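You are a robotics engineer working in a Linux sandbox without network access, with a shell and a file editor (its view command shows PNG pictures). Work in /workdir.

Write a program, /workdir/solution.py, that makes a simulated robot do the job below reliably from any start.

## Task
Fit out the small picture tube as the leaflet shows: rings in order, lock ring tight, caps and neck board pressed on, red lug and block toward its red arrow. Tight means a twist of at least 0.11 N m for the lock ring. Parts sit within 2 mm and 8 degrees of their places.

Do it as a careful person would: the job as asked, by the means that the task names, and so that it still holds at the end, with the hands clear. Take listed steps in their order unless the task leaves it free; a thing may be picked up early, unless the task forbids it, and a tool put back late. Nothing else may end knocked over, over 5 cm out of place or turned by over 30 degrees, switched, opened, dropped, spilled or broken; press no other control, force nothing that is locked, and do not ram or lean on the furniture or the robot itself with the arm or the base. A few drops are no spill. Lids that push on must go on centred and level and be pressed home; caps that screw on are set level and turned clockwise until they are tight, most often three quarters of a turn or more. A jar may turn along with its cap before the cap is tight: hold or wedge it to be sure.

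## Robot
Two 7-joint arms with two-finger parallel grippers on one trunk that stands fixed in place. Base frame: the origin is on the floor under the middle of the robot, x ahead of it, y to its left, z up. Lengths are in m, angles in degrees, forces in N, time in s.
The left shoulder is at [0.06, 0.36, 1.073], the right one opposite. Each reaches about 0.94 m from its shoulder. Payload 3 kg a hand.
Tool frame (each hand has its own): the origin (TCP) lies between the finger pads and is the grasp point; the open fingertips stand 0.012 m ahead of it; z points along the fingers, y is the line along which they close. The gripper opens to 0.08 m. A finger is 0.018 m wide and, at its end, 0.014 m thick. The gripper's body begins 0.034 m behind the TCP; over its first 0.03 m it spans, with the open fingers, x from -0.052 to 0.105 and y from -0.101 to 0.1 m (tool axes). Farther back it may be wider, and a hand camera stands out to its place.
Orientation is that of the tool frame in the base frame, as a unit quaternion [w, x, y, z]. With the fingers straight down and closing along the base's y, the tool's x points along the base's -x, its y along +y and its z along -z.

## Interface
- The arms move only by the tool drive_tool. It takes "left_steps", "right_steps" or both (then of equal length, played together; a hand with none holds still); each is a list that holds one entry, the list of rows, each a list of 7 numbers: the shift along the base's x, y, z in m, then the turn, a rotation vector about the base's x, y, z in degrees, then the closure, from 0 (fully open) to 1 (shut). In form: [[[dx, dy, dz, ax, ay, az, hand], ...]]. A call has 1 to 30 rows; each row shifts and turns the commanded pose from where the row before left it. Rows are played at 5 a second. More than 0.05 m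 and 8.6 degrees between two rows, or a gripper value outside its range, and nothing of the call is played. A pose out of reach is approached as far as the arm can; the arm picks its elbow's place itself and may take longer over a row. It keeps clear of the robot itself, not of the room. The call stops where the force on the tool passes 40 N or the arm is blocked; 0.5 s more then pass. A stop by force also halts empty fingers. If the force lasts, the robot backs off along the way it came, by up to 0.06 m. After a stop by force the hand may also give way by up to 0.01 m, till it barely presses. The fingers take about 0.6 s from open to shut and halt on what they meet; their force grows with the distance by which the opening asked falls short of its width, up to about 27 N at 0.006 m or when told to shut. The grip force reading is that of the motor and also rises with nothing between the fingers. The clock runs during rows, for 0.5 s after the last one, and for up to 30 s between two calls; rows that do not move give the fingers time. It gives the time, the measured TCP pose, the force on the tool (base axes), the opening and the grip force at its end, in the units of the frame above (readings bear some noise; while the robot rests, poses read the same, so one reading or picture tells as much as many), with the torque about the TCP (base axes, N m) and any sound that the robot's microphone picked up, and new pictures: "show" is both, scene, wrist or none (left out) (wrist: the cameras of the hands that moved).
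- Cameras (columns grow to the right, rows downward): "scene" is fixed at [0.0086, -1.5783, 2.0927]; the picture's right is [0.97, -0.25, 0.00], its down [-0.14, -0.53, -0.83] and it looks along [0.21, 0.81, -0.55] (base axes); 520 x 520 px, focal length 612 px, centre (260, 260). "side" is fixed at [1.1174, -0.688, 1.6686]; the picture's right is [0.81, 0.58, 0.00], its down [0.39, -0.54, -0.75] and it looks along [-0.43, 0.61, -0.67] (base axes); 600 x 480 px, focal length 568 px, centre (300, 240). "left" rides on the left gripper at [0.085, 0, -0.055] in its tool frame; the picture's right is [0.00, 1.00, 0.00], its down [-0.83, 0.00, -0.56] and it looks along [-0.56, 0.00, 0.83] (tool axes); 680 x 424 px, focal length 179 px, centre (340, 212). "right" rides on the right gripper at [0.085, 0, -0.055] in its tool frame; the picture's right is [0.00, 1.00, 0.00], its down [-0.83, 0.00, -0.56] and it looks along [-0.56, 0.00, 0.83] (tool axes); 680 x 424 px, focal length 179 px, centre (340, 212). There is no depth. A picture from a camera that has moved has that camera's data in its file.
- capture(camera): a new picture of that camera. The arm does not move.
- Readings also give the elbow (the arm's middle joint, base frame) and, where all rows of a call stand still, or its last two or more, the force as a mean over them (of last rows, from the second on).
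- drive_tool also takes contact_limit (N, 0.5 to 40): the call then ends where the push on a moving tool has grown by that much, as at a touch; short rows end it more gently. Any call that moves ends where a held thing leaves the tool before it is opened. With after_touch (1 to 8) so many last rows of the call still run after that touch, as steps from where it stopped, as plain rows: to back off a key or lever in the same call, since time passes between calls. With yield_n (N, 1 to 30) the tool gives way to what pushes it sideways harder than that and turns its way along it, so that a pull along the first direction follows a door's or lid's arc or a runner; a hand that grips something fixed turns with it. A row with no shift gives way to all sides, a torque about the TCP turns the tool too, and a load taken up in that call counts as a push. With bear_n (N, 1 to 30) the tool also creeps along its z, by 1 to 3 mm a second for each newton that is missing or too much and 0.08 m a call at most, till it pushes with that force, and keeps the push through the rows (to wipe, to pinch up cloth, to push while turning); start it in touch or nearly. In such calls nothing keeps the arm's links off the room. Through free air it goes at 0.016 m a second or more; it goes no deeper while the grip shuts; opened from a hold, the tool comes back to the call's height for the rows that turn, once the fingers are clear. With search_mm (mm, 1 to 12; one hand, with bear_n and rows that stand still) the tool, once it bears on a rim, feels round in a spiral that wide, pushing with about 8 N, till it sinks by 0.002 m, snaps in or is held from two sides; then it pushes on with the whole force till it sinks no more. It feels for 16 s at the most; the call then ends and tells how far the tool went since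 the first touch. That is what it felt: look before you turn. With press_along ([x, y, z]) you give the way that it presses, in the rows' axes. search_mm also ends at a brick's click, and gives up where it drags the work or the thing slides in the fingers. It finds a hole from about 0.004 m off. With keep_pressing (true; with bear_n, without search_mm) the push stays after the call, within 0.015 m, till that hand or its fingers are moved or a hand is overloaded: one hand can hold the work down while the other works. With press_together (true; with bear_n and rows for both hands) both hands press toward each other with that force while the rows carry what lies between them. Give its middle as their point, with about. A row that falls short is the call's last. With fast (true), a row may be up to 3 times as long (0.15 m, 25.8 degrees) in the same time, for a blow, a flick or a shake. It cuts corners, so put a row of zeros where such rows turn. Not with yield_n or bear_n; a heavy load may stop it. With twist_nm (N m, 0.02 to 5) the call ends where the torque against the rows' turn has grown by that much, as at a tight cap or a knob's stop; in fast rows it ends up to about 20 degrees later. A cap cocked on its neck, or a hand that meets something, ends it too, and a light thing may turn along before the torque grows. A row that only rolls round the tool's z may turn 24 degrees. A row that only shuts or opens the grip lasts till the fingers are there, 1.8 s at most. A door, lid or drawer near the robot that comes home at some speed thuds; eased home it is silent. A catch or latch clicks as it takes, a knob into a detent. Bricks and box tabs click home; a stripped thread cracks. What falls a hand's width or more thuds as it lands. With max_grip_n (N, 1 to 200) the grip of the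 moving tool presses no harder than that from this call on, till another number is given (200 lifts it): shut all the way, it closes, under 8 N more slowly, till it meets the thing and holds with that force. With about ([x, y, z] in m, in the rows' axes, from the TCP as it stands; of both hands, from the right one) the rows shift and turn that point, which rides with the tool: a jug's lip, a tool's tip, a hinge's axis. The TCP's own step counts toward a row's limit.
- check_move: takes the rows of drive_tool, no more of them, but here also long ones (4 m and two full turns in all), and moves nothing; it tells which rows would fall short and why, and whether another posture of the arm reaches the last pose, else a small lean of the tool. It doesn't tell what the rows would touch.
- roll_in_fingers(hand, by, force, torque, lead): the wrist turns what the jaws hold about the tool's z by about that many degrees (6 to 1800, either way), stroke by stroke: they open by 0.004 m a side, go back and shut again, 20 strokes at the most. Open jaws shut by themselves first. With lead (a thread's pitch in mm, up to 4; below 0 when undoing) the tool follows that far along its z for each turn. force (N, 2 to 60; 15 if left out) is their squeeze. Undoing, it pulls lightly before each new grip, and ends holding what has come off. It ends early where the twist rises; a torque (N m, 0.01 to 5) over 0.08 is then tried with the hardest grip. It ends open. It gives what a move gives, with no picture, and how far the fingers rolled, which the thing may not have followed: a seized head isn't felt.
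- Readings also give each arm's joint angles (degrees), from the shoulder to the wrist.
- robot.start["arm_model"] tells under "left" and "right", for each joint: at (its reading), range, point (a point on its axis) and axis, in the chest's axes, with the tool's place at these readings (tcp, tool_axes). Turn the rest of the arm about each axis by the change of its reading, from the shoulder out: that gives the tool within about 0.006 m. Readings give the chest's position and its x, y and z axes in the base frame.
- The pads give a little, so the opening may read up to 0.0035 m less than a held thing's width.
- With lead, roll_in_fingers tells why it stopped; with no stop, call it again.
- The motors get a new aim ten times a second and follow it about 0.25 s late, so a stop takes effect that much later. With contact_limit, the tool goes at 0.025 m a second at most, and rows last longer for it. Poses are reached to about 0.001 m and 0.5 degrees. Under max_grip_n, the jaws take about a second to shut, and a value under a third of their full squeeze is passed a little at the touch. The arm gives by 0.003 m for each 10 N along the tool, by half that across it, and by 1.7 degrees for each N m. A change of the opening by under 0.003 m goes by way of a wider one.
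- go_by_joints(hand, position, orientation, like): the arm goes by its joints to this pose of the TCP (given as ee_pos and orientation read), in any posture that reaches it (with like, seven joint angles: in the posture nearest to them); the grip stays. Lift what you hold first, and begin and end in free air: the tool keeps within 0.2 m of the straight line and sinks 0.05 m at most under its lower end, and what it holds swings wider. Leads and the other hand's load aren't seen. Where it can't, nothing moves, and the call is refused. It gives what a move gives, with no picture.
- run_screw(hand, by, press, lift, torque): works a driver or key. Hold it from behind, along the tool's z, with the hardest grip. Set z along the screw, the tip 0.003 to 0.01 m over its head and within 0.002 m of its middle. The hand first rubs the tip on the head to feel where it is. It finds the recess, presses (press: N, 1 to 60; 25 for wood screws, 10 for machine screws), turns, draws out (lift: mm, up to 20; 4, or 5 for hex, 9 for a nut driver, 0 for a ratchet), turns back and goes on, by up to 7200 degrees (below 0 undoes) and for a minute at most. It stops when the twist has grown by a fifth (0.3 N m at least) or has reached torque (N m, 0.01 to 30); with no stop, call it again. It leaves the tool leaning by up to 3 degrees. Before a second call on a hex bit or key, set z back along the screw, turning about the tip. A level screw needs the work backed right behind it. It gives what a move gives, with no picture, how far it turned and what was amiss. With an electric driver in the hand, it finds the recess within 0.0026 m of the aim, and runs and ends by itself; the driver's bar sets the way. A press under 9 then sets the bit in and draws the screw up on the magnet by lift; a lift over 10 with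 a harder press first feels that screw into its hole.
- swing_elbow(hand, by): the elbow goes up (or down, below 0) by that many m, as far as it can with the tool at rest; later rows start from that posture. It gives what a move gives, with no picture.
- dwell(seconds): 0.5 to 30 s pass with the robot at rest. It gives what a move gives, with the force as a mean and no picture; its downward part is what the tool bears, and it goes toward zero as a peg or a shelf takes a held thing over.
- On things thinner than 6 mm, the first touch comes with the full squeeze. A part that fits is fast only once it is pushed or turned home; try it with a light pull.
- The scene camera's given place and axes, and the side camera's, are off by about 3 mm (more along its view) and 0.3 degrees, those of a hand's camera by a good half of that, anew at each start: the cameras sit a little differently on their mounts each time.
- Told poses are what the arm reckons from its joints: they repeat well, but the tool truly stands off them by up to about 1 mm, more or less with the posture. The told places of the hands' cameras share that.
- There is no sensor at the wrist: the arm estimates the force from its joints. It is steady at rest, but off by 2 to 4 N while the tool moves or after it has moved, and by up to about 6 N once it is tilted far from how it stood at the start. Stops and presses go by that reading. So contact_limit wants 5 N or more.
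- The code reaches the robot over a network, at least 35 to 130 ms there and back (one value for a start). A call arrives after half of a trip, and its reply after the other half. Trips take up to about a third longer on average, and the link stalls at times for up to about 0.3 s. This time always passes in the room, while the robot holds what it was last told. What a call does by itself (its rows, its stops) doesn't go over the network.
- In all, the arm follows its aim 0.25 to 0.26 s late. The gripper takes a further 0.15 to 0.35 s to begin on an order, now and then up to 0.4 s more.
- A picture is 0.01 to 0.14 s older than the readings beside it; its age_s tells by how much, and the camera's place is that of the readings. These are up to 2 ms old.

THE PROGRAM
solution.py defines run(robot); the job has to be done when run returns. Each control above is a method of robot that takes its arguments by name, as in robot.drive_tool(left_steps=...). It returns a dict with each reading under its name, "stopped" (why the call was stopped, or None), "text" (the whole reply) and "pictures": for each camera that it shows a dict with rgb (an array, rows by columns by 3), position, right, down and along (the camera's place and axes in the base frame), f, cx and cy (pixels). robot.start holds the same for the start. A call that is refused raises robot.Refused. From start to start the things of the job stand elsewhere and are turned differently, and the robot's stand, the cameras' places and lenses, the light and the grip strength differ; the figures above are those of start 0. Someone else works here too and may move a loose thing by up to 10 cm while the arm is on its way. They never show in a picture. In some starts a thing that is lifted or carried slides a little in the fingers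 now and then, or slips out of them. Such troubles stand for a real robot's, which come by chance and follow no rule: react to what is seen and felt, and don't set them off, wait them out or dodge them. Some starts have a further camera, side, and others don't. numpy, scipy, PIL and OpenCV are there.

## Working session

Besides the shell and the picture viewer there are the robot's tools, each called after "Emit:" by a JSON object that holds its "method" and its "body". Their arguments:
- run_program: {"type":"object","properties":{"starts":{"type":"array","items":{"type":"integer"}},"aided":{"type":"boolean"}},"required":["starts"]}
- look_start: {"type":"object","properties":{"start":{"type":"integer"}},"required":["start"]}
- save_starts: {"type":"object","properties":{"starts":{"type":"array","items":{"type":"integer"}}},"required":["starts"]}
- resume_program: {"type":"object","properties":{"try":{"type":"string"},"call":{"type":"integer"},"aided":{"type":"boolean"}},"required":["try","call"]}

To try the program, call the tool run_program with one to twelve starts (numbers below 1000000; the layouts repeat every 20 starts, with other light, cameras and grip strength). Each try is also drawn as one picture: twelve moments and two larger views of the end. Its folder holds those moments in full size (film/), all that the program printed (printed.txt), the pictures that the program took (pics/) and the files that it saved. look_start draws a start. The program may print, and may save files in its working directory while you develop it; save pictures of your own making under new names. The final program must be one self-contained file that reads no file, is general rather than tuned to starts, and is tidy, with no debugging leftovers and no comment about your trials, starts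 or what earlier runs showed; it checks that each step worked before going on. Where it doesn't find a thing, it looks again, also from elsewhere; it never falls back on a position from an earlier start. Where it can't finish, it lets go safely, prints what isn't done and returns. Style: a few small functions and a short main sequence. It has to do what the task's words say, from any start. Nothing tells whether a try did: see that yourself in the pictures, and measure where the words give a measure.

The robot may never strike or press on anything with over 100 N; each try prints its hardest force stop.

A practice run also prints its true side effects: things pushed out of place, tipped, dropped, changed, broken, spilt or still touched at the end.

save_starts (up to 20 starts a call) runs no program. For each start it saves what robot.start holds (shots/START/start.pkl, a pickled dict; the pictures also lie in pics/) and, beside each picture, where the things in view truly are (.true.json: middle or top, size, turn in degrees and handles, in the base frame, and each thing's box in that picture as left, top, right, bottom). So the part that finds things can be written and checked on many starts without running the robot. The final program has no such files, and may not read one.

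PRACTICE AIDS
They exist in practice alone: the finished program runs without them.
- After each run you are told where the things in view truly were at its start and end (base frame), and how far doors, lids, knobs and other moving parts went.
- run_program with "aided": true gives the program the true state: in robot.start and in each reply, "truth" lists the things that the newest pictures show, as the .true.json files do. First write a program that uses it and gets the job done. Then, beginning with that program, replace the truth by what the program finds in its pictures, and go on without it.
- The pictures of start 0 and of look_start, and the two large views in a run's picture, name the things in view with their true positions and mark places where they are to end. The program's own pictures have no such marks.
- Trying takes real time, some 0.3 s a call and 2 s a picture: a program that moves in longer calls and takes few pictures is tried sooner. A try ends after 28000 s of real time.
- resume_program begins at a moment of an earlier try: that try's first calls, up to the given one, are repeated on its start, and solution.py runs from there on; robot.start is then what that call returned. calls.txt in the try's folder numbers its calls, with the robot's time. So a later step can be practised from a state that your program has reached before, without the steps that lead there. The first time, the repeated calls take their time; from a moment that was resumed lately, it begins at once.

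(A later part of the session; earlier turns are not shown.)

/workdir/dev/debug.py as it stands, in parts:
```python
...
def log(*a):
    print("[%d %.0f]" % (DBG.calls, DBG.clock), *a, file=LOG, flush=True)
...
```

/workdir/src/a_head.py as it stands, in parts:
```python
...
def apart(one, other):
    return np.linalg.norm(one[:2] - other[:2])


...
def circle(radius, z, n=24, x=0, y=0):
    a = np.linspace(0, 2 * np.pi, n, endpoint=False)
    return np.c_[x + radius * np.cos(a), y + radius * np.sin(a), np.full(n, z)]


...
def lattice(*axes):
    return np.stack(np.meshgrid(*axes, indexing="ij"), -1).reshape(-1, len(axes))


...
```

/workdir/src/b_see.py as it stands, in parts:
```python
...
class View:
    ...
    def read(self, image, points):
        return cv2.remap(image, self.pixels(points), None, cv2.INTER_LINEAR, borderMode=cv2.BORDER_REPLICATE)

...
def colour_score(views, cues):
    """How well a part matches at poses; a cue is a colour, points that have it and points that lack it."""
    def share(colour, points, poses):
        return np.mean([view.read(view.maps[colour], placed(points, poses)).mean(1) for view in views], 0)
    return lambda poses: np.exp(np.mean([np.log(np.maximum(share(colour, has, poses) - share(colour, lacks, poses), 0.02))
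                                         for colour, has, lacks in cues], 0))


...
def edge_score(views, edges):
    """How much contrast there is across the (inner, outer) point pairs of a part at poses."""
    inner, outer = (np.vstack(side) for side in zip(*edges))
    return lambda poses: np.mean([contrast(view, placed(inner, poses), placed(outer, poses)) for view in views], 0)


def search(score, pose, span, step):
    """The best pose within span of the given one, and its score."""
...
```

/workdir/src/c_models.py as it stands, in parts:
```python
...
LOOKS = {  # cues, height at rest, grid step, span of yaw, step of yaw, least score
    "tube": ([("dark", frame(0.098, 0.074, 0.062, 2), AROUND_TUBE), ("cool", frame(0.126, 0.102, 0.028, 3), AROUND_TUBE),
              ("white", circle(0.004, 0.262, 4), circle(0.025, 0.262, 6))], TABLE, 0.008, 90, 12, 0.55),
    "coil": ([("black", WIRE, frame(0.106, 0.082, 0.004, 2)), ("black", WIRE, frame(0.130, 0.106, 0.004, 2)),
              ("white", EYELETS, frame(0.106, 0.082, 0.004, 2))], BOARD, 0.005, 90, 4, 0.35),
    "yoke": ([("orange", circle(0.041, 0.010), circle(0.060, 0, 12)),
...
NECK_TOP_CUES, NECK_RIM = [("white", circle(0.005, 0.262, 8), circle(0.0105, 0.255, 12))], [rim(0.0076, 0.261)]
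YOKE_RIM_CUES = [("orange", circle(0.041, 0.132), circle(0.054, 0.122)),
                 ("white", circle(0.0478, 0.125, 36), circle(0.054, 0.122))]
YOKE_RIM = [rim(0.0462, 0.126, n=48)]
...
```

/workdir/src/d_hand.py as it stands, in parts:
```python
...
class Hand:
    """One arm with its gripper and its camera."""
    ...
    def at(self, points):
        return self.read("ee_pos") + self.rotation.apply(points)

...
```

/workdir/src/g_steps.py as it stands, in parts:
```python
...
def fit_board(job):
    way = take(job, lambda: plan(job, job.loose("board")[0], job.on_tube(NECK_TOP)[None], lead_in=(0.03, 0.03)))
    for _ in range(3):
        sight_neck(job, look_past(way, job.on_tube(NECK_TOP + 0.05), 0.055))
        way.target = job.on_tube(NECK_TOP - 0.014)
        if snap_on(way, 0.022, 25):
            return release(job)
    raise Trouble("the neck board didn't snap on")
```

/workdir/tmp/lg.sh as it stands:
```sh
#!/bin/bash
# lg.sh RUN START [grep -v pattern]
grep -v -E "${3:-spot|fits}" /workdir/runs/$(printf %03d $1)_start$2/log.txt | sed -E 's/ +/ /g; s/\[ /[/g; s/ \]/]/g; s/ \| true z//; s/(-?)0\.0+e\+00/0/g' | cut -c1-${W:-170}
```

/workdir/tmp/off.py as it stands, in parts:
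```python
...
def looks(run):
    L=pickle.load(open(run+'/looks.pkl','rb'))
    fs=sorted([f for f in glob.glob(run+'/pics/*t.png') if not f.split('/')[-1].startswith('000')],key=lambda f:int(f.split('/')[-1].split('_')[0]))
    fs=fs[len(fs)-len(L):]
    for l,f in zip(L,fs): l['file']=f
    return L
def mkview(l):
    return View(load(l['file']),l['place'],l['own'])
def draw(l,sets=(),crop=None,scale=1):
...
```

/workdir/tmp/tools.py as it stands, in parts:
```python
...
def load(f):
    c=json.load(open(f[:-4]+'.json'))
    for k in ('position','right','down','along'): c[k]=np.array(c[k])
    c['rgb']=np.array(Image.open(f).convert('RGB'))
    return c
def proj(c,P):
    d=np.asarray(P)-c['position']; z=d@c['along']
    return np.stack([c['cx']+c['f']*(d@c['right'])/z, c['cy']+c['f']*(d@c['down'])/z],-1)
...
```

View /workdir/tmp/v.png

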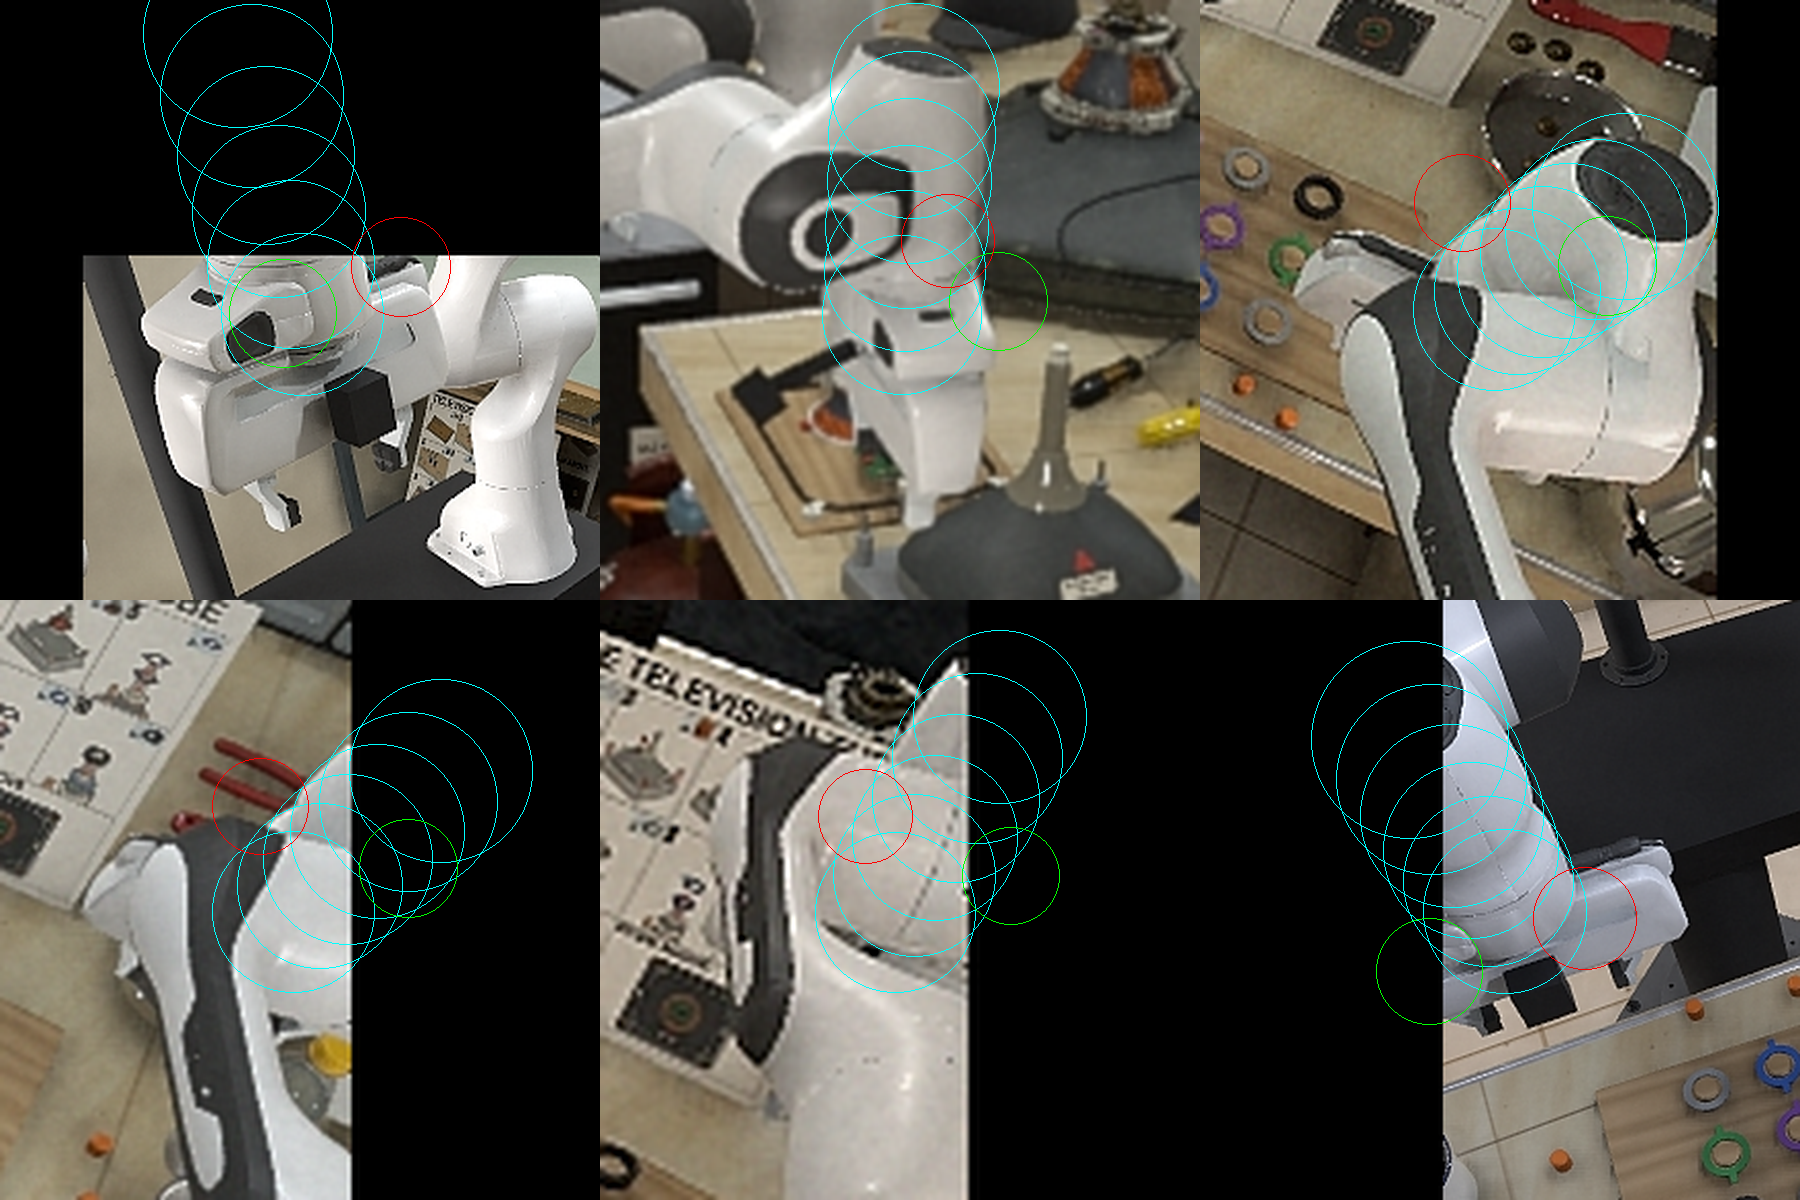

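```bash
cd /workdir && cat > tmp/h1.py <<'EOF'
exec(open('/workdir/tmp/off.py').read())
ims=[]
def show(c,h,name):
    u,v=proj(c,h.at((0,0,-0.12))); dd=(h.at((0,0,-0.12))-c['position'])@np.array(c['along']); r=0.16*c['f']/dd; sc=225/r
    H,Wd=c['rgb'].shape[:2]
    if not (0.5*r<u<Wd-0.5*r and 0.3*r<v<H-0.5*r): return
    im=Image.fromarray(c['rgb']).crop((int(u-r),int(v-r),int(u+r),int(v+r))).resize((450,450),Image.LANCZOS); D=ImageDraw.Draw(im)
    for col,ax in (('red',(1,0,0)),('lime',(0,1,0)),('yellow',(0,-1,0)),('cyan',(-1,0,0))):
        for t in (0.05,0.075,0.1):
            x,y=(proj(c,h.at(np.array(ax)*t+(0,0,-0.125)))-(int(u-r),int(v-r)))*sc; D.ellipse([x-2,y-2,x+2,y+2],fill=col)
    D.text((3,3),name,fill='magenta'); ims.append((r,im))
for s in range(20):
    st=pickle.load(open(f'shots/{s}/start.pkl','rb'))
    for cam in ('side','scene'):
        if cam in st['pictures']: show(st['pictures'][cam],Hand(SimpleNamespace(start=st),'left'),'%d %s'%(s,cam))
ims.sort(key=lambda a:-a[0])
W=Image.new('RGB',(1800,900))
for k,(r,im) in enumerate(ims[:8]): W.paste(im,(450*(k%4),450*(k//4)))
W.save('/workdir/tmp/v.png'); print(len(ims)); print(st['arm_model']['right']['range'])
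EOF
python3 tmp/h1.py
```

```text
34
[[-164.0, 164.0], [-99.0, 99.0], [-164.0, 164.0], [6.0, 174.0], [-164.0, 164.0], [-33.0, 179.0], [-209.0, 119.0]]
```

View /workdir/tmp/v.png

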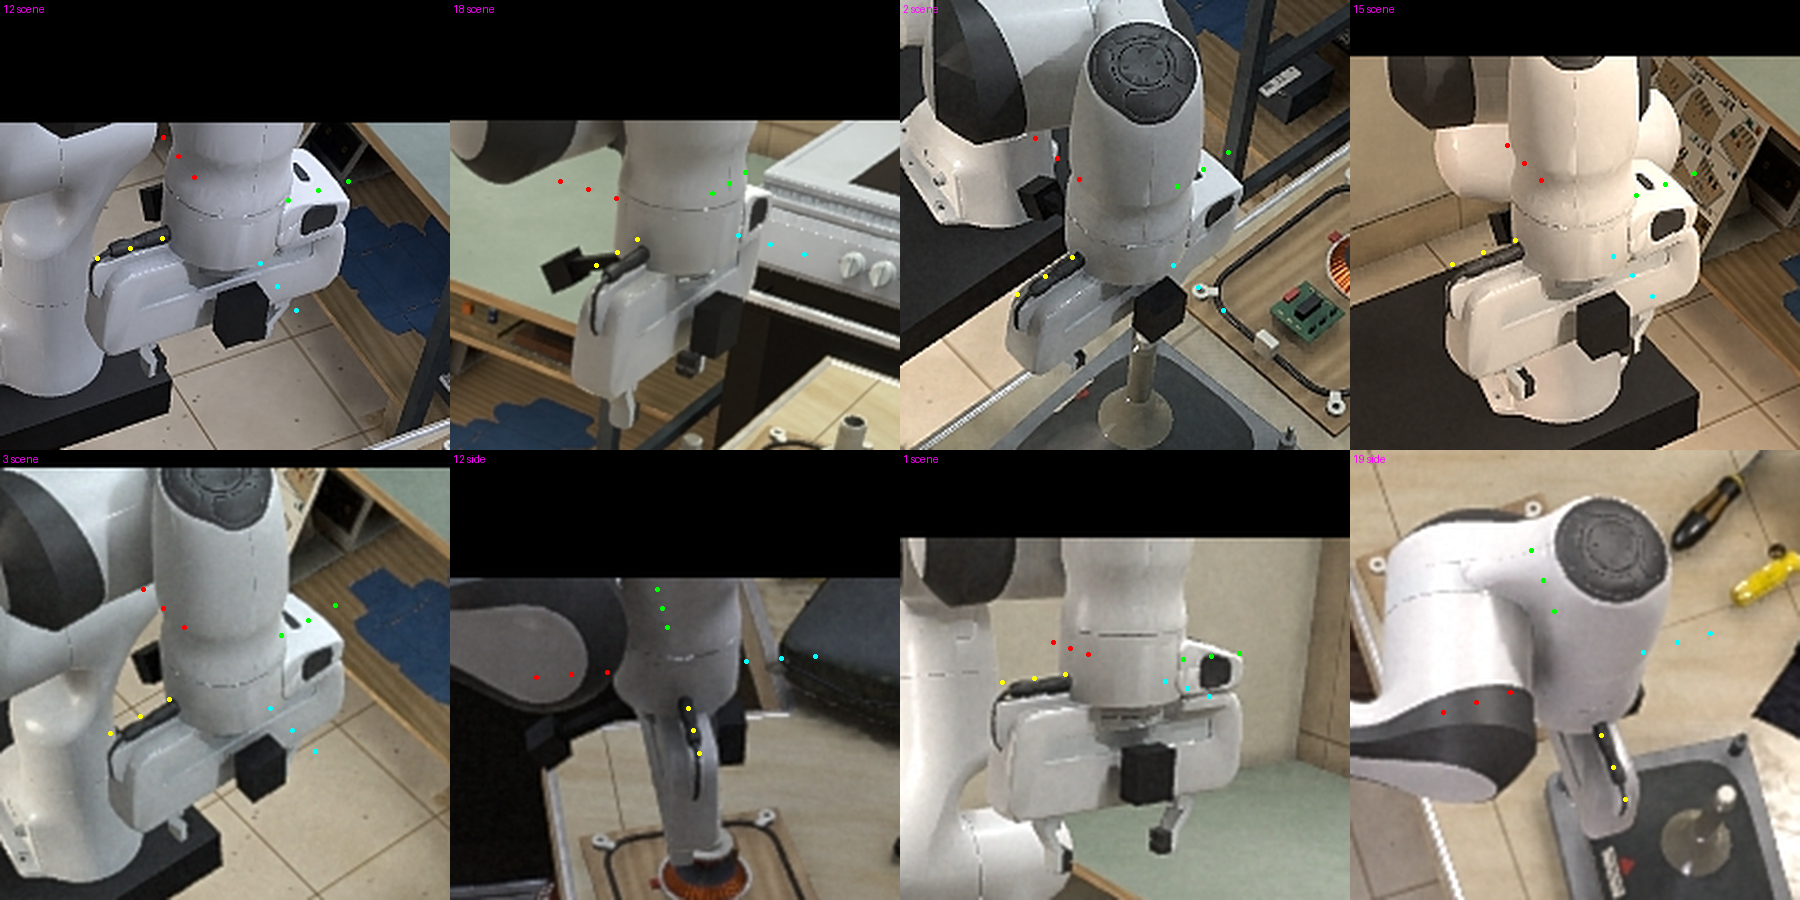

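```bash
cd /workdir && cat > tmp/y2.py <<'EOF'
exec(open('/workdir/tmp/off.py').read())
V={'old':LOOKS['yoke'][0],
 'bore':[("orange", circle(0.039, 0.012), circle(0.060, 0, 12)),("black", circle(0.005, 0.094, 8), circle(0.015, 0.094, 12))],
 'bore+dark':[("orange", circle(0.039, 0.012), circle(0.060, 0, 12)),("black", circle(0.005, 0.094, 8), circle(0.015, 0.094, 12)),("black", circle(0.036, 0.018), circle(0.056, 0, 12))],
 'all':[("orange", circle(0.039, 0.012), circle(0.060, 0, 12)),("black", circle(0.005, 0.094, 8), circle(0.015, 0.094, 12)),("cool", circle(0.022, 0.058), circle(0.060, 0, 12))],
}
rows=[]
for run in sorted(glob.glob('/workdir/runs/02[025]_start*')):
    L=looks(run); n=0
    tr=[t for l in L[:4] for t in l['truth'] if 'yoke' in t['name']]
    if not tr: continue
    t=tr[0]; seen=[]
    for l in L:
        if l['tag'] not in('finding the parts','the yoke') or l['place'][2]<1.1 or l['gap']<0.07: continue
        now=[q for q in l['truth'] if 'yoke' in q['name']]
        if not now or now[0]['centre'][2]>0.96 or np.linalg.norm(l['place'][:2]-now[0]['centre'][:2])>0.25: continue
        if any(np.linalg.norm(l['place']-s)<0.02 for s in seen) or len(seen)>=3: continue
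        seen.append(l['place']); t=now[0]; v=mkview(l); p0=np.r_[t['centre'][:2],0.908,0,0]; out=[]
        for name,cues in V.items():
            sc=colour_score([v],cues)
            p,b=search(sc,p0,(0.012,0.012,0,0,0),(0.004,0.004,1,1,1))
            g=np.r_[l['place'][:2],0.908,0,0]+lattice(np.arange(-0.3,0.3,0.005),np.arange(-0.3,0.3,0.005),[0],[0],[0]); g=g[np.linalg.norm((g-p0)[:,:2],axis=1)>0.04]
            f=max(sc(x).max() for x in np.array_split(g,4)); out+=[b,f]
        rows.append(out); print(run[-11:],l['call'],'%.2f'%np.linalg.norm(l['place'][:2]-p0[:2]),np.round(out,2),flush=True)
R=np.array(rows); print(list(V)); print('true min/5%',R[:,::2].min(0),np.percentile(R[:,::2],5,axis=0),'false max',R[:,1::2].max(0))
EOF
timeout 570 python3 tmp/y2.py | tail -50
```

```text
022_start20 39 0.06 [0.42 0.14 0.74 0.22 0.64 0.16 0.72 0.17]
022_start20 193 0.04 [0.45 0.13 0.73 0.13 0.69 0.12 0.82 0.16]
022_start20 196 0.03 [0.86 0.14 0.75 0.13 0.67 0.14 0.74 0.17]
022_start21 30 0.09 [0.36 0.13 0.74 0.21 0.69 0.16 0.73 0.17]
022_start27 30 0.12 [0.45 0.12 0.73 0.22 0.66 0.16 0.69 0.18]
022_start27 334 0.05 [0.47 0.11 0.73 0.18 0.67 0.16 0.76 0.16]
022_start27 337 0.02 [0.85 0.14 0.7  0.14 0.58 0.14 0.68 0.21]
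022_start33 35 0.11 [0.46 0.14 0.67 0.21 0.64 0.16 0.66 0.18]
022_start33 486 0.05 [0.48 0.11 0.71 0.15 0.69 0.14 0.7  0.21]
022_start33 489 0.02 [0.86 0.11 0.73 0.12 0.65 0.13 0.72 0.16]
022_start36 29 0.08 [0.6  0.13 0.67 0.18 0.59 0.18 0.65 0.18]
022_start36 245 0.05 [0.6  0.12 0.71 0.17 0.68 0.16 0.67 0.22]
022_start36 248 0.03 [0.87 0.13 0.77 0.15 0.68 0.18 0.71 0.22]
022_start37 30 0.03 [0.63 0.13 0.94 0.18 0.89 0.18 0.85 0.17]
025_start40 29 0.06 [0.45 0.14 0.73 0.22 0.64 0.15 0.71 0.16]
025_start40 180 0.05 [0.35 0.16 0.71 0.15 0.68 0.14 0.78 0.16]
025_start40 183 0.03 [0.81 0.14 0.74 0.15 0.65 0.13 0.73 0.16]
025_start41 30 0.09 [0.41 0.14 0.76 0.21 0.7  0.16 0.73 0.18]
025_start43 40 0.08 [0.43 0.14 0.7  0.17 0.62 0.16 0.72 0.17]
025_start43 192 0.04 [0.47 0.11 0.73 0.13 0.68 0.13 0.71 0.17]
025_start43 195 0.02 [0.8  0.14 0.68 0.14 0.64 0.18 0.71 0.14]
025_start44 30 0.09 [0.37 0.16 0.62 0.21 0.62 0.17 0.65 0.17]
025_start44 259 0.04 [0.3  0.29 0.54 0.19 0.55 0.17 0.58 0.19]
025_start44 262 0.02 [0.61 0.17 0.55 0.14 0.54 0.18 0.6  0.18]
025_start45 30 0.08 [0.48 0.14 0.72 0.19 0.67 0.15 0.73 0.17]
025_start45 176 0.05 [0.45 0.12 0.72 0.14 0.7  0.11 0.71 0.21]
025_start45 179 0.02 [0.78 0.14 0.66 0.13 0.63 0.14 0.68 0.16]
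025_start46 30 0.10 [0.22 0.14 0.59 0.16 0.57 0.14 0.6  0.17]
025_start46 35 0.06 [0.22 0.16 0.48 0.16 0.52 0.13 0.52 0.17]
025_start46 40 0.20 [0.23 0.12 0.63 0.19 0.6  0.17 0.58 0.19]
025_start48 35 0.05 [0.33 0.14 0.57 0.13 0.54 0.15 0.6  0.19]
025_start48 182 0.05 [0.39 0.11 0.72 0.14 0.69 0.13 0.68 0.19]
025_start48 185 0.03 [0.75 0.12 0.67 0.14 0.64 0.12 0.64 0.16]
025_start49 35 0.09 [0.49 0.13 0.74 0.21 0.69 0.15 0.71 0.16]
025_start49 40 0.04 [0.51 0.2  0.83 0.18 0.79 0.18 0.78 0.18]
025_start49 45 0.16 [0.35 0.12 0.71 0.21 0.63 0.18 0.66 0.19]
025_start51 29 0.05 [0.28 0.14 0.54 0.12 0.56 0.15 0.58 0.17]
025_start51 178 0.05 [0.39 0.1  0.71 0.17 0.69 0.15 0.76 0.16]
025_start51 181 0.02 [0.89 0.16 0.76 0.22 0.64 0.13 0.67 0.21]
025_start52 30 0.05 [0.44 0.14 0.76 0.14 0.76 0.14 0.71 0.18]
025_start52 177 0.05 [0.46 0.14 0.76 0.16 0.75 0.16 0.81 0.17]
025_start52 180 0.03 [0.88 0.12 0.79 0.14 0.71 0.15 0.75 0.16]
025_start55 29 0.05 [0.49 0.13 0.76 0.17 0.7  0.15 0.73 0.18]
025_start55 177 0.04 [0.49 0.1  0.71 0.15 0.67 0.16 0.66 0.16]
025_start55 180 0.02 [0.87 0.12 0.72 0.14 0.64 0.15 0.67 0.18]
025_start57 30 0.03 [0.63 0.14 0.94 0.2  0.89 0.19 0.85 0.19]
025_start57 318 0.05 [0.39 0.19 0.74 0.21 0.7  0.17 0.78 0.17]
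025_start57 321 0.02 [0.79 0.21 0.72 0.13 0.63 0.13 0.59 0.18]
['old', 'bore', 'bore+dark', 'all']
true min/5% [0.2172 0.4815 0.4672 0.5223] [0.2855 0.5424 0.5418 0.5773] false max [0.29   0.2281 0.1945 0.2322]
```

```bash
cd /workdir && cat > tmp/mg.py <<'EOF'
import re,glob,sys,collections,numpy as np
D=collections.defaultdict(list)
for f in sorted(glob.glob('/workdir/runs/%s_start*/log.txt'%sys.argv[1])):
    s=f.split('/')[-2].split('start')[1]
    for line in open(f):
        line=re.sub(r' +',' ',line)
        m=re.match(r'\[(\d+) \d+\] (spot|fine|tube|lug|stray) (\w+) \[.*?\] (-?[\d.]+)',line)
        if m: D[m.group(2)+' '+m.group(3)].append((float(m.group(4)),s,m.group(1))); continue
        m=re.match(r'\[(\d+) \d+\] neck \[.*?\] ([\d.]+) tube \[.*?\] ([\d.]+)',line)
        if m: D['neck sum'].append((round(float(m.group(2))+float(m.group(3)),2),s,m.group(1))); continue
        m=re.match(r'\[(\d+) \d+\] (pin|in hand coil|in hand yoke|coil seated|ring in hand) \[.*?\] (-?[\d.]+)',line)
        if m: D[m.group(2)].append((float(m.group(3)),s,m.group(1))); continue
        m=re.match(r'\[(\d+) \d+\] (arrow|top|stroke|tamped) (-?[\d.e-]+)',line)
        if m: D[m.group(2)].append((round(float(m.group(3)),4),s,m.group(1)))
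for k,v in sorted(D.items()):
    v.sort(); print('%-13s n=%3d med %.2f low'%(k,len(v),v[len(v)//2][0]),' '.join('%s(%s@%s)'%x for x in v[:6]), '| high '+' '.join('%s(%s@%s)'%x for x in v[-3:]) if k in('tamped','stroke') else '')
EOF
python3 tmp/mg.py 025; for s in 40 43 44 45 48 49 51 52 55 57; do echo $s $(grep -E "\] tightening " runs/025_start$s/log.txt | sed -E 's/.*tightening (\w+) ([0-9.]+) \[.*\] ([0-9]+) \[.*\] ([0-9]+)/\1 \2 sweep \3 swing \4/') $(grep -E "\] stroke" runs/025_start$s/log.txt | awk '{print $4}'); done
```

```text
arrow         n= 16 med 0.71 low 0.4452(46@346) 0.4652(46@263) 0.4685(46@13) 0.4688(46@97) 0.4796(46@180) 0.5962(51@13) 
coil seated   n= 11 med 0.15 low 0.12(51@57) 0.13(45@57) 0.13(48@65) 0.14(40@58) 0.14(43@68) 0.15(52@60) 
fine black    n= 10 med 0.44 low 0.35(52@432) 0.4(43@458) 0.43(40@452) 0.43(45@428) 0.43(48@482) 0.44(44@580) 
fine blue     n= 22 med 0.45 low 0.36(51@498) 0.37(51@470) 0.38(45@401) 0.38(48@427) 0.38(48@454) 0.39(43@404) 
fine board    n= 17 med 0.40 low 0.06(48@728) 0.32(43@729) 0.32(48@746) 0.34(51@761) 0.35(45@684) 0.36(43@761) 
fine cap      n= 82 med 0.64 low 0.36(41@172) 0.38(41@194) 0.48(41@457) 0.48(41@657) 0.49(44@137) 0.52(41@264) 
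fine coil     n= 11 med 0.28 low 0.24(51@35) 0.25(48@43) 0.27(40@35) 0.27(43@46) 0.27(45@36) 0.28(52@38) 
fine green    n= 21 med 0.36 low 0.27(48@363) 0.27(51@371) 0.27(51@408) 0.29(48@327) 0.3(43@315) 0.3(45@323) 
fine grey     n= 20 med 0.45 low 0.32(51@445) 0.34(45@349) 0.36(48@399) 0.36(51@345) 0.37(43@379) 0.37(45@269) 
fine purple   n= 21 med 0.39 low 0.31(51@319) 0.32(43@259) 0.32(45@214) 0.32(51@291) 0.33(43@231) 0.33(45@242) 
fine yoke     n= 20 med 0.67 low 0.56(51@181) 0.57(51@260) 0.59(40@191) 0.64(43@195) 0.64(43@201) 0.64(48@191) 
in hand coil  n= 11 med 0.23 low 0.18(40@46) 0.2(51@46) 0.21(48@54) 0.22(45@46) 0.23(43@57) 0.23(52@48) 
in hand yoke  n= 10 med 0.32 low 0.28(40@204) 0.28(43@212) 0.31(45@195) 0.31(55@197) 0.32(44@280) 0.32(49@219) 
lug yoke      n= 40 med 0.88 low 0.58(52@660) 0.6(52@459) 0.63(52@635) 0.64(52@212) 0.71(51@753) 0.74(51@559) 
neck sum      n=129 med 1.09 low 0.63(40@715) 0.9(48@466) 0.91(51@303) 0.91(51@510) 0.92(51@482) 0.93(51@331) 
pin           n= 46 med 0.42 low 0.26(52@165) 0.29(41@308) 0.29(48@171) 0.3(41@314) 0.33(45@103) 0.33(48@146) 
ring in hand  n= 90 med 0.32 low 0.2(40@316) 0.22(43@298) 0.24(40@264) 0.24(40@347) 0.24(52@312) 0.25(40@237) 
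spot black    n= 26 med 0.85 low 0.66(40@449) 0.66(55@453) 0.73(45@425) 0.76(43@455) 0.78(48@479) 0.79(52@22) 
spot blue     n= 54 med 0.78 low 0.59(49@22) 0.63(52@22) 0.64(49@22) 0.65(44@22) 0.65(55@394) 0.66(43@18) 
spot board    n= 44 med 0.48 low 0.06(49@40) 0.06(49@45) 0.07(49@35) 0.24(46@279) 0.25(46@113) 0.26(46@196) 
spot cap      n=150 med 0.83 low 0.07(43@18) 0.11(49@22) 0.24(48@22) 0.28(43@23) 0.31(46@188) 0.34(52@22) 
spot coil     n= 27 med 0.62 low 0.44(51@29) 0.46(46@113) 0.46(46@30) 0.47(46@196) 0.47(46@279) 0.47(46@362) 
spot green    n= 53 med 0.72 low 0.56(49@344) 0.57(40@331) 0.57(45@320) 0.59(49@316) 0.59(57@464) 0.62(52@22) 
spot grey     n= 52 med 0.98 low 0.94(40@21) 0.94(45@22) 0.95(43@18) 0.95(55@21) 0.95(57@22) 0.96(41@22) 
spot purple   n= 53 med 0.73 low 0.52(44@297) 0.56(44@324) 0.59(43@18) 0.6(51@21) 0.6(52@215) 0.6(52@243) 
spot tube     n= 16 med 0.89 low 0.58(40@8) 0.76(45@8) 0.86(41@8) 0.86(44@8) 0.86(52@8) 0.88(46@258) 
spot yoke     n= 86 med 0.20 low 0.11(46@157) 0.11(46@240) 0.11(46@323) 0.11(46@406) 0.11(46@74) 0.11(51@220) 
stray blue    n=  2 med 0.74 low 0.72(44@552) 0.74(44@515) 
stray green   n=  6 med 0.45 low 0.37(43@324) 0.42(48@372) 0.43(51@380) 0.45(48@336) 0.46(51@417) 0.58(44@452) 
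stroke        n=216 med -0.00 low -0.14(45@555) -0.11(55@619) -0.1(51@675) -0.08(57@639) -0.07(49@528) -0.07(49@588) | high 0.38(48@670) 0.4(51@712) 0.6(45@628)
tamped        n= 90 med -0.00 low -0.0017(40@444) -0.0017(52@424) -0.0016(40@383) -0.0016(40@411) -0.0015(40@355) -0.0014(40@325) | high 0.0004(49@259) 0.0004(49@286) 0.0004(49@311)
top           n= 63 med 1.01 low 0.2103(41@457) 0.2224(41@555) 0.2338(41@657) 0.2442(41@356) 0.3176(41@549) 0.3242(41@646) 
tube tube     n= 67 med 0.39 low 0.32(43@13) 0.32(48@13) 0.32(51@13) 0.33(46@13) 0.33(46@180) 0.33(46@263) 
40 left 8.1 sweep 80 swing 0 -0.01 -0.02 -0.02 0.02 -0.01 -0.02 0.01 0.01 0.01 0.02 -0.01 0.00 0.01 -0.01 0.02 0.01 0.01 -0.01 0.07 0.29
43 left 8.2 sweep 70 swing 240 0.01 0.01 -0.01 -0.01 -0.01 0.02 0.01 -0.01 -0.01 0.00 0.01 -0.03 -0.00 -0.01 -0.02 0.02 0.01 0.02 0.00 0.02 -0.01 0.01 -0.02 0.06 0.04 0.33
44 left 8.5 sweep 100 swing 240 -0.02 -0.03 -0.00 -0.01 0.00 0.02 0.00 -0.01 0.00 0.01 0.02 0.02 -0.01 -0.01 -0.02 0.02 -0.01 -0.01 0.13 0.27
45 left 8.5 sweep 90 swing 240 -0.03 -0.02 -0.04 0.02 0.01 -0.03 0.06 -0.02 0.03 0.01 0.03 0.11 -0.14 -0.04 -0.02 0.11 -0.03 -0.03 0.06 -0.01 0.01 0.17 0.60
48 right 7.7 sweep 80 swing 70 0.01 0.01 -0.00 -0.00 0.01 -0.00 0.02 0.02 0.01 -0.00 0.01 0.01 -0.01 0.01 -0.00 0.00 0.01 0.01 0.04 0.13 0.38
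49 left 8.9 sweep 80 swing 250 0.02 0.02 -0.07 -0.03 -0.03 -0.00 -0.02 -0.04 -0.03 0.00 0.07 -0.02 -0.07 -0.00 0.10 0.02 -0.01 0.01 -0.01 -0.04 0.04 0.07 0.32
51 left 7.7 sweep 90 swing 50 0.00 0.02 0.01 0.02 0.04 -0.01 0.02 -0.03 -0.01 -0.02 -0.01 0.07 0.03 -0.02 -0.10 -0.02 0.04 0.00 0.08 0.40
52 left 8.2 sweep 80 swing 0 0.03 -0.01 0.03 -0.01 0.01 0.01 0.01 0.02 -0.01 -0.01 -0.00 -0.00 -0.00 -0.02 0.01 0.00 -0.01 0.01 0.14 0.09 0.30
55 right 8.0 sweep 80 swing 90 -0.00 -0.05 0.03 0.02 0.02 -0.04 0.00 0.04 -0.05 -0.01 0.01 0.02 -0.05 0.10 0.02 0.02 -0.11 0.09 -0.00 0.18 0.29
57 left 7.9 sweep 80 swing 150 -0.03 -0.08 -0.05 -0.01 -0.03 -0.00 -0.01 -0.00 0.02 0.02 -0.00 -0.04 -0.05 -0.03 -0.04 0.09 0.07 0.10 0.04 -0.02 0.29
```

```bash
cd /workdir && grep -h "coil seated" runs/025*/log.txt; cat > tmp/y3.py <<'EOF'
exec(open('/workdir/tmp/off.py').read())
ims=[]
def add(run,c,name,r,sc,maps):
    l=[l for l in looks('/workdir/runs/'+run) if l['call']==c][0]
    p=name if not isinstance(name,str) else np.array([t for t in l['truth'] if name in t['name']][0]['centre'])
    ims.append(draw(l,[],crop=(p,r),scale=150/r)); v=mkview(l); u,w=proj(load(l['file'])|{'position':l['place']},p)
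    m=np.dstack([v.maps[k] for k in maps]); ims.append(Image.fromarray(np.uint8(m*255)).crop((int(u-r),int(w-r),int(u+r),int(w+r))).resize((300,300)))
add('025_start46',30,np.array([0.614,0.516,0.92]),30,5,('red','green','black'))
add('025_start46',279,np.array([0.614,0.516,0.92]),30,5,('red','green','black'))
add('025_start51',29,np.array([0.674,0.43,0.92]),30,5,('red','green','black'))
add('025_start40',715,np.array([0.739,0.094,1.1]),100,5,('orange','white','black'))
add('025_start40',8,np.array([0.768,0.097,0.95]),100,5,('dark','white','cool'))
add('025_start51',57,np.array([0.694,0.187,0.97]),100,5,('dark','white','black'))
W=Image.new('RGB',(300*6,600))
for k,im in enumerate(ims): W.paste(im,(300*(k//2),300*(k%2)))
W.save('/workdir/tmp/v.png')
EOF
python3 tmp/y3.py; W=150 tmp/lg.sh 25 46 "fits" | grep -E "spot board" | head -8;  W=150 tmp/lg.sh 25 48 "fits" | grep -E "spot cap" | head -6; W=150 tmp/lg.sh 25 43 "fits" | grep -E "spot cap" | head -7
```

```text
[58 102] coil seated [-0.0014 -0.0001  0.     -0.7812 -0.125 ] 0.14
[60 97] coil seated [-0.0007 -0.0003  0.     -0.25    0.4375] 0.19
[68 102] coil seated [-0.0002 -0.0014  0.      0.625   0.6875] 0.14
[58 86] coil seated [0.0007 0.0002 0.     0.25   0.2188] 0.20
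[57 87] coil seated [-0.0008  0.0007  0.     -0.2188  0.2188] 0.13
[65 96] coil seated [-0.0003  0.0001  0.     -0.3125  0.1562] 0.13
[80 127] coil seated [-0.0004  0.0003  0.     -0.375   0.25  ] 0.20
[57 88] coil seated [ 0.0004  0.0003  0.     -0.1562  0.3125] 0.12
[60 97] coil seated [-0.0008  0.0003  0.      0.1875  0.25  ] 0.15
[57 87] coil seated [0.0007 0.0002 0.     0.     0.    ] 0.19
[60 90] coil seated [-0.001  -0.0005  0.     -0.0312  0.    ] 0.23
[30 44] spot board [0.6126 0.5163 0.908 -90. 0.] 0.26 
[35 52] spot board [0.6118 0.5167 0.908 -90.9375 0.] 0.49 
[113 147] spot board [0.6125 0.5161 0.908 -91.4062 0.] 0.25 
[118 155] spot board [0.6116 0.5174 0.908 -90.4688 0.] 0.47 
[196 247] spot board [0.6129 0.5164 0.908 -89.5312 0.] 0.26 
[201 255] spot board [0.6123 0.5168 0.908 -90.4688 0.] 0.45 
[279 348] spot board [0.612 0.516 0.908 -89.5312 0.] 0.24 
[284 356] spot board [0.6123 0.5171 0.908 -90.4688 0.] 0.47 
[22 32] spot cap [0.5426 -0.2481 0.9 0. 0.] 0.63 err [-0.4 -0.1] yaw 10 z 0.916 tilt 0
[22 32] spot cap [0.4455 -0.0788 0.9 0. 0.] 0.53 err [0.5 -0.8] yaw -8 z 0.908 tilt 0
[22 32] spot cap [0.4423 0.0323 0.9 0. 0.] 0.35 err [2.3 -3.7] yaw -10 z 0.908 tilt 0
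[22 32] spot cap [0.482 -0.2978 0.9 0. 0.] 0.24 err [3. 1.2] yaw -2 z 0.908 tilt 0
[30 45] spot cap [0.4776 -0.2953 0.9 0. 0.] 0.64 err [-1.4 3.7] yaw -2 z 0.908 tilt 0
[73 123] spot cap [0.4821 -0.3013 0.9 0. 0.] 0.96 err [3.1 -2.3] yaw -2 z 0.908 tilt 0
[18 26] spot cap [0.6177 -0.229 0.9 0. 0.] 0.79 err [1.7 -5.] yaw -66 z 0.908 tilt 0
[18 26] spot cap [0.5504 -0.0513 0.9 0. 0.] 0.74 err [1.4 -1.3] yaw -20 z 0.908 tilt 0
[18 26] spot cap [0.6947 -0.2095 0.9 0. 0.] 0.73 err [1.7 -4.5] yaw 84 z 0.908 tilt 0
[18 26] spot cap [0.9092 -0.2873 0.9 0. 0.] 0.07 err [216.2 -82.3] yaw 84 z 0.908 tilt 0
[23 32] spot cap [0.5304 0.2285 0.9 0. 0.] 0.28 err [0.4 -2.5] yaw 14 z 0.908 tilt 0
[32 48] spot cap [0.5323 0.2223 0.9 0. 0.] 0.88 err [2.3 -8.7] yaw 14 z 0.908 tilt 0
[73 124] spot cap [0.5524 -0.0522 0.9 0. 0.] 0.98 err [3.4 -2.2] yaw -20 z 0.908 tilt 0
```

View /workdir/tmp/v.png

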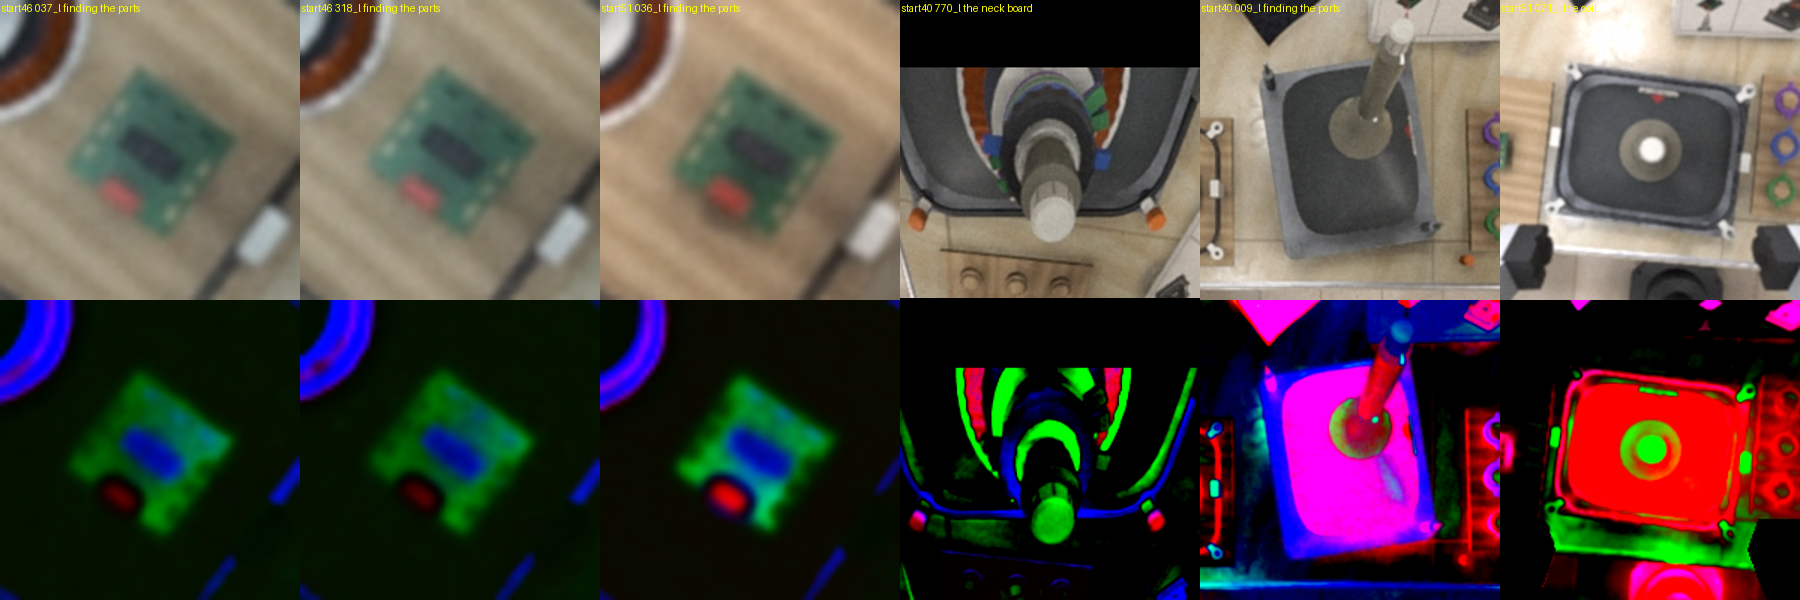

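```bash
cd /workdir && cat > tmp/y4.py <<'EOF'
exec(open('/workdir/tmp/off.py').read())
import re
for run in sorted(glob.glob('/workdir/runs/02[025]_start*')):
    L=looks(run)
    for l in L:
        if l['tag']!='the neck board' or l['gap']>0.04: continue
        tu=[t for t in l['truth'] if 'tube' in t['name']]
        if not tu: continue
        p0=np.r_[tu[0]['centre'][:2],0.9,tu[0]['yaw'],0]; v=mkview(l); out=[]
        for cues,edges in ((NECK_TOP_CUES,NECK_RIM),(YOKE_RIM_CUES,NECK_RIM+YOKE_RIM),(NECK_TOP_CUES,NECK_RIM+YOKE_RIM)):
            p,m=search(colour_score([v],cues),p0+(0.002,-0.002,0,0,0),(0.01,0.01,0,0,0),(0.002,0.002,1,1,1))
            p,s=search(edge_score([v],edges),p,(0.002,0.002,0,0,0),(0.001,0.001,1,1,1)); out.append('%s %.2f+%.2f'%(((p-p0)[:2]*1000).round(1),m,s))
        print(run[-11:],'pitch %.0f'%l['pose'][4],' | '.join(out))
EOF
python3 tmp/y4.py
cat > tmp/y5.py <<'EOF'
exec(open('/workdir/tmp/off.py').read())
import re
for run in sorted(glob.glob('/workdir/runs/02[025]_start*')):
    L=looks(run); log=open(run+'/log.txt').read()
    ms=[np.array(m.split(),float) for m,s in re.findall(r'spot board \[(.*?)\] ([\d.]+)',log) if float(s)>0.3]
    if not ms: continue
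    p0=ms[0]; out=[]
    for l in [l for l in L if l['tag']=='finding the parts'][:5]:
        v=mkview(l); sc=colour_score([v],LOOKS['board'][0])
        def far(ps): return sc(ps)*(np.linalg.norm((ps-p0)[:,:2],axis=1)>0.05)
        p,f=search(far,np.r_[l['place'][:2],0.908,0,0],(0.3,0.3,0,180,0),(0.006,0.006,1,20,1)); 
        t=search(sc,p0,(0.005,0.005,0,5,0),(0.005,0.005,1,5,1))[1] if apart(l['place'],p0)<0.3 else 0
        out.append('%.2f/%.2f'%(t,f))
    print(run[-11:],' '.join(out),flush=True)
EOF
timeout 500 python3 tmp/y5.py
```

```text
/020_start0 pitch 20 [-0.1  0.1] 0.47+0.64 | [0. 0.] 0.30+0.38 | [0. 0.] 0.47+0.38
/020_start1 pitch 20 [-1.1 -1.7] 0.88+0.60 | [-0.5 -0.3] 0.41+0.38 | [ 1.8 -0.5] 0.88+0.38
020_start10 pitch -0 [ 0.1 -0.1] 1.00+0.72 | [-0.2  0. ] 0.87+0.67 | [-0.2  0. ] 1.00+0.67
/020_start3 pitch 0 [-0.1  0. ] 0.99+0.70 | [-0.4  0.1] 0.79+0.64 | [-0.4  0.1] 0.99+0.64
022_start27 pitch 0 [1.2 0.1] 0.89+0.62 | [ 1.2 -0.1] 0.70+0.60 | [ 1.2 -0.1] 0.89+0.60
022_start33 pitch -0 [-1.2 -0.6] 0.98+0.63 | [-0.9 -0.6] 0.73+0.63 | [-0.9 -0.6] 0.98+0.63
022_start36 pitch -20 [0.2 0.4] 0.83+0.65 | [0.1 0.5] 0.86+0.57 | [0.1 0.5] 0.83+0.57
025_start40 pitch 25 [-0.7  0. ] 0.70+0.40 | [-0.8  0.1] 0.30+0.32 | [-0.8  0.1] 0.70+0.32
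025_start43 pitch 0 [-1.1 -0.1] 0.97+0.53 | [-1.  -0.2] 0.76+0.50 | [-1.  -0.2] 0.97+0.50
025_start44 pitch 15 [ 0.1 -0.3] 0.91+0.52 | [ 0.1 -0.4] 0.46+0.51 | [ 0.1 -0.4] 0.91+0.51
025_start45 pitch 15 [-0.3 -0.5] 0.90+0.54 | [ 0.1 -0.8] 0.59+0.50 | [ 0.1 -0.8] 0.90+0.50
025_start48 pitch -0 [-1.   0.4] 0.89+0.46 | [-0.2  0.5] 0.72+0.44 | [-0.2  0.5] 0.89+0.44
025_start51 pitch 0 [ 1.7 -0.5] 0.92+0.48 | [ 1.4 -0.6] 0.73+0.43 | [ 1.4 -0.6] 0.92+0.43
025_start52 pitch -0 [-0.1  0.4] 0.88+0.61 | [-0.4  0.2] 0.74+0.54 | [-0.4  0.2] 0.88+0.54
025_start55 pitch 15 [-0.5 -0.4] 0.87+0.48 | [-0.5 -0.6] 0.58+0.45 | [-0.5 -0.6] 0.87+0.45
025_start57 pitch -0 [-0.  -0.2] 0.93+0.68 | [ 0.2 -0.4] 0.73+0.64 | [ 0.2 -0.4] 0.93+0.64
/020_start0 0.64/0.14 0.58/0.14 0.00/0.16 0.60/0.11
/020_start1 0.00/0.14 0.65/0.14 0.00/0.14 0.52/0.10
020_start10 0.00/0.13 0.59/0.12 0.00/0.15 0.50/0.10
020_start16 0.72/0.12 0.68/0.11 0.00/0.15 0.59/0.09
/020_start3 0.00/0.17 0.56/0.12 0.00/0.17 0.00/0.13 0.00/0.13
/020_start7 0.00/0.13 0.00/0.13 0.00/0.13 0.31/0.08 0.56/0.09
022_start20 0.59/0.15 0.43/0.12 0.00/0.11 0.52/0.13 0.00/0.15
022_start21 0.00/0.12 0.54/0.14 0.00/0.15 0.45/0.10
022_start27 0.00/0.16 0.00/0.14 0.00/0.13 0.38/0.08
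022_start33 0.00/0.13 0.00/0.12 0.00/0.16 0.00/0.12 0.47/0.11
022_start36 0.71/0.13 0.68/0.12 0.00/0.16 0.61/0.09
022_start37 0.00/0.15 0.47/0.13 0.00/0.15 0.65/0.12
025_start40 0.53/0.16 0.51/0.14 0.00/0.16 0.46/0.13
025_start41 0.00/0.13 0.58/0.12 0.00/0.15 0.42/0.09
025_start43 0.00/0.16 0.55/0.12 0.00/0.15 0.00/0.12 0.00/0.12
025_start44 0.00/0.15 0.44/0.11 0.00/0.14 0.38/0.10
025_start45 0.00/0.12 0.53/0.11 0.00/0.16 0.45/0.12
025_start46 0.00/0.13 0.40/0.09 0.00/0.13 0.26/0.07 0.50/0.12
025_start48 0.41/0.13 0.46/0.14 0.00/0.12 0.00/0.13 0.45/0.14
025_start49 0.54/0.14 0.54/0.12 0.02/0.12 0.31/0.15 0.00/0.05
025_start51 0.46/0.13 0.38/0.13 0.00/0.15 0.38/0.13
025_start52 0.00/0.15 0.36/0.12 0.00/0.13 0.45/0.10
025_start55 0.59/0.14 0.56/0.15 0.00/0.14 0.58/0.10
025_start57 0.00/0.14 0.49/0.13 0.00/0.15 0.63/0.12
```

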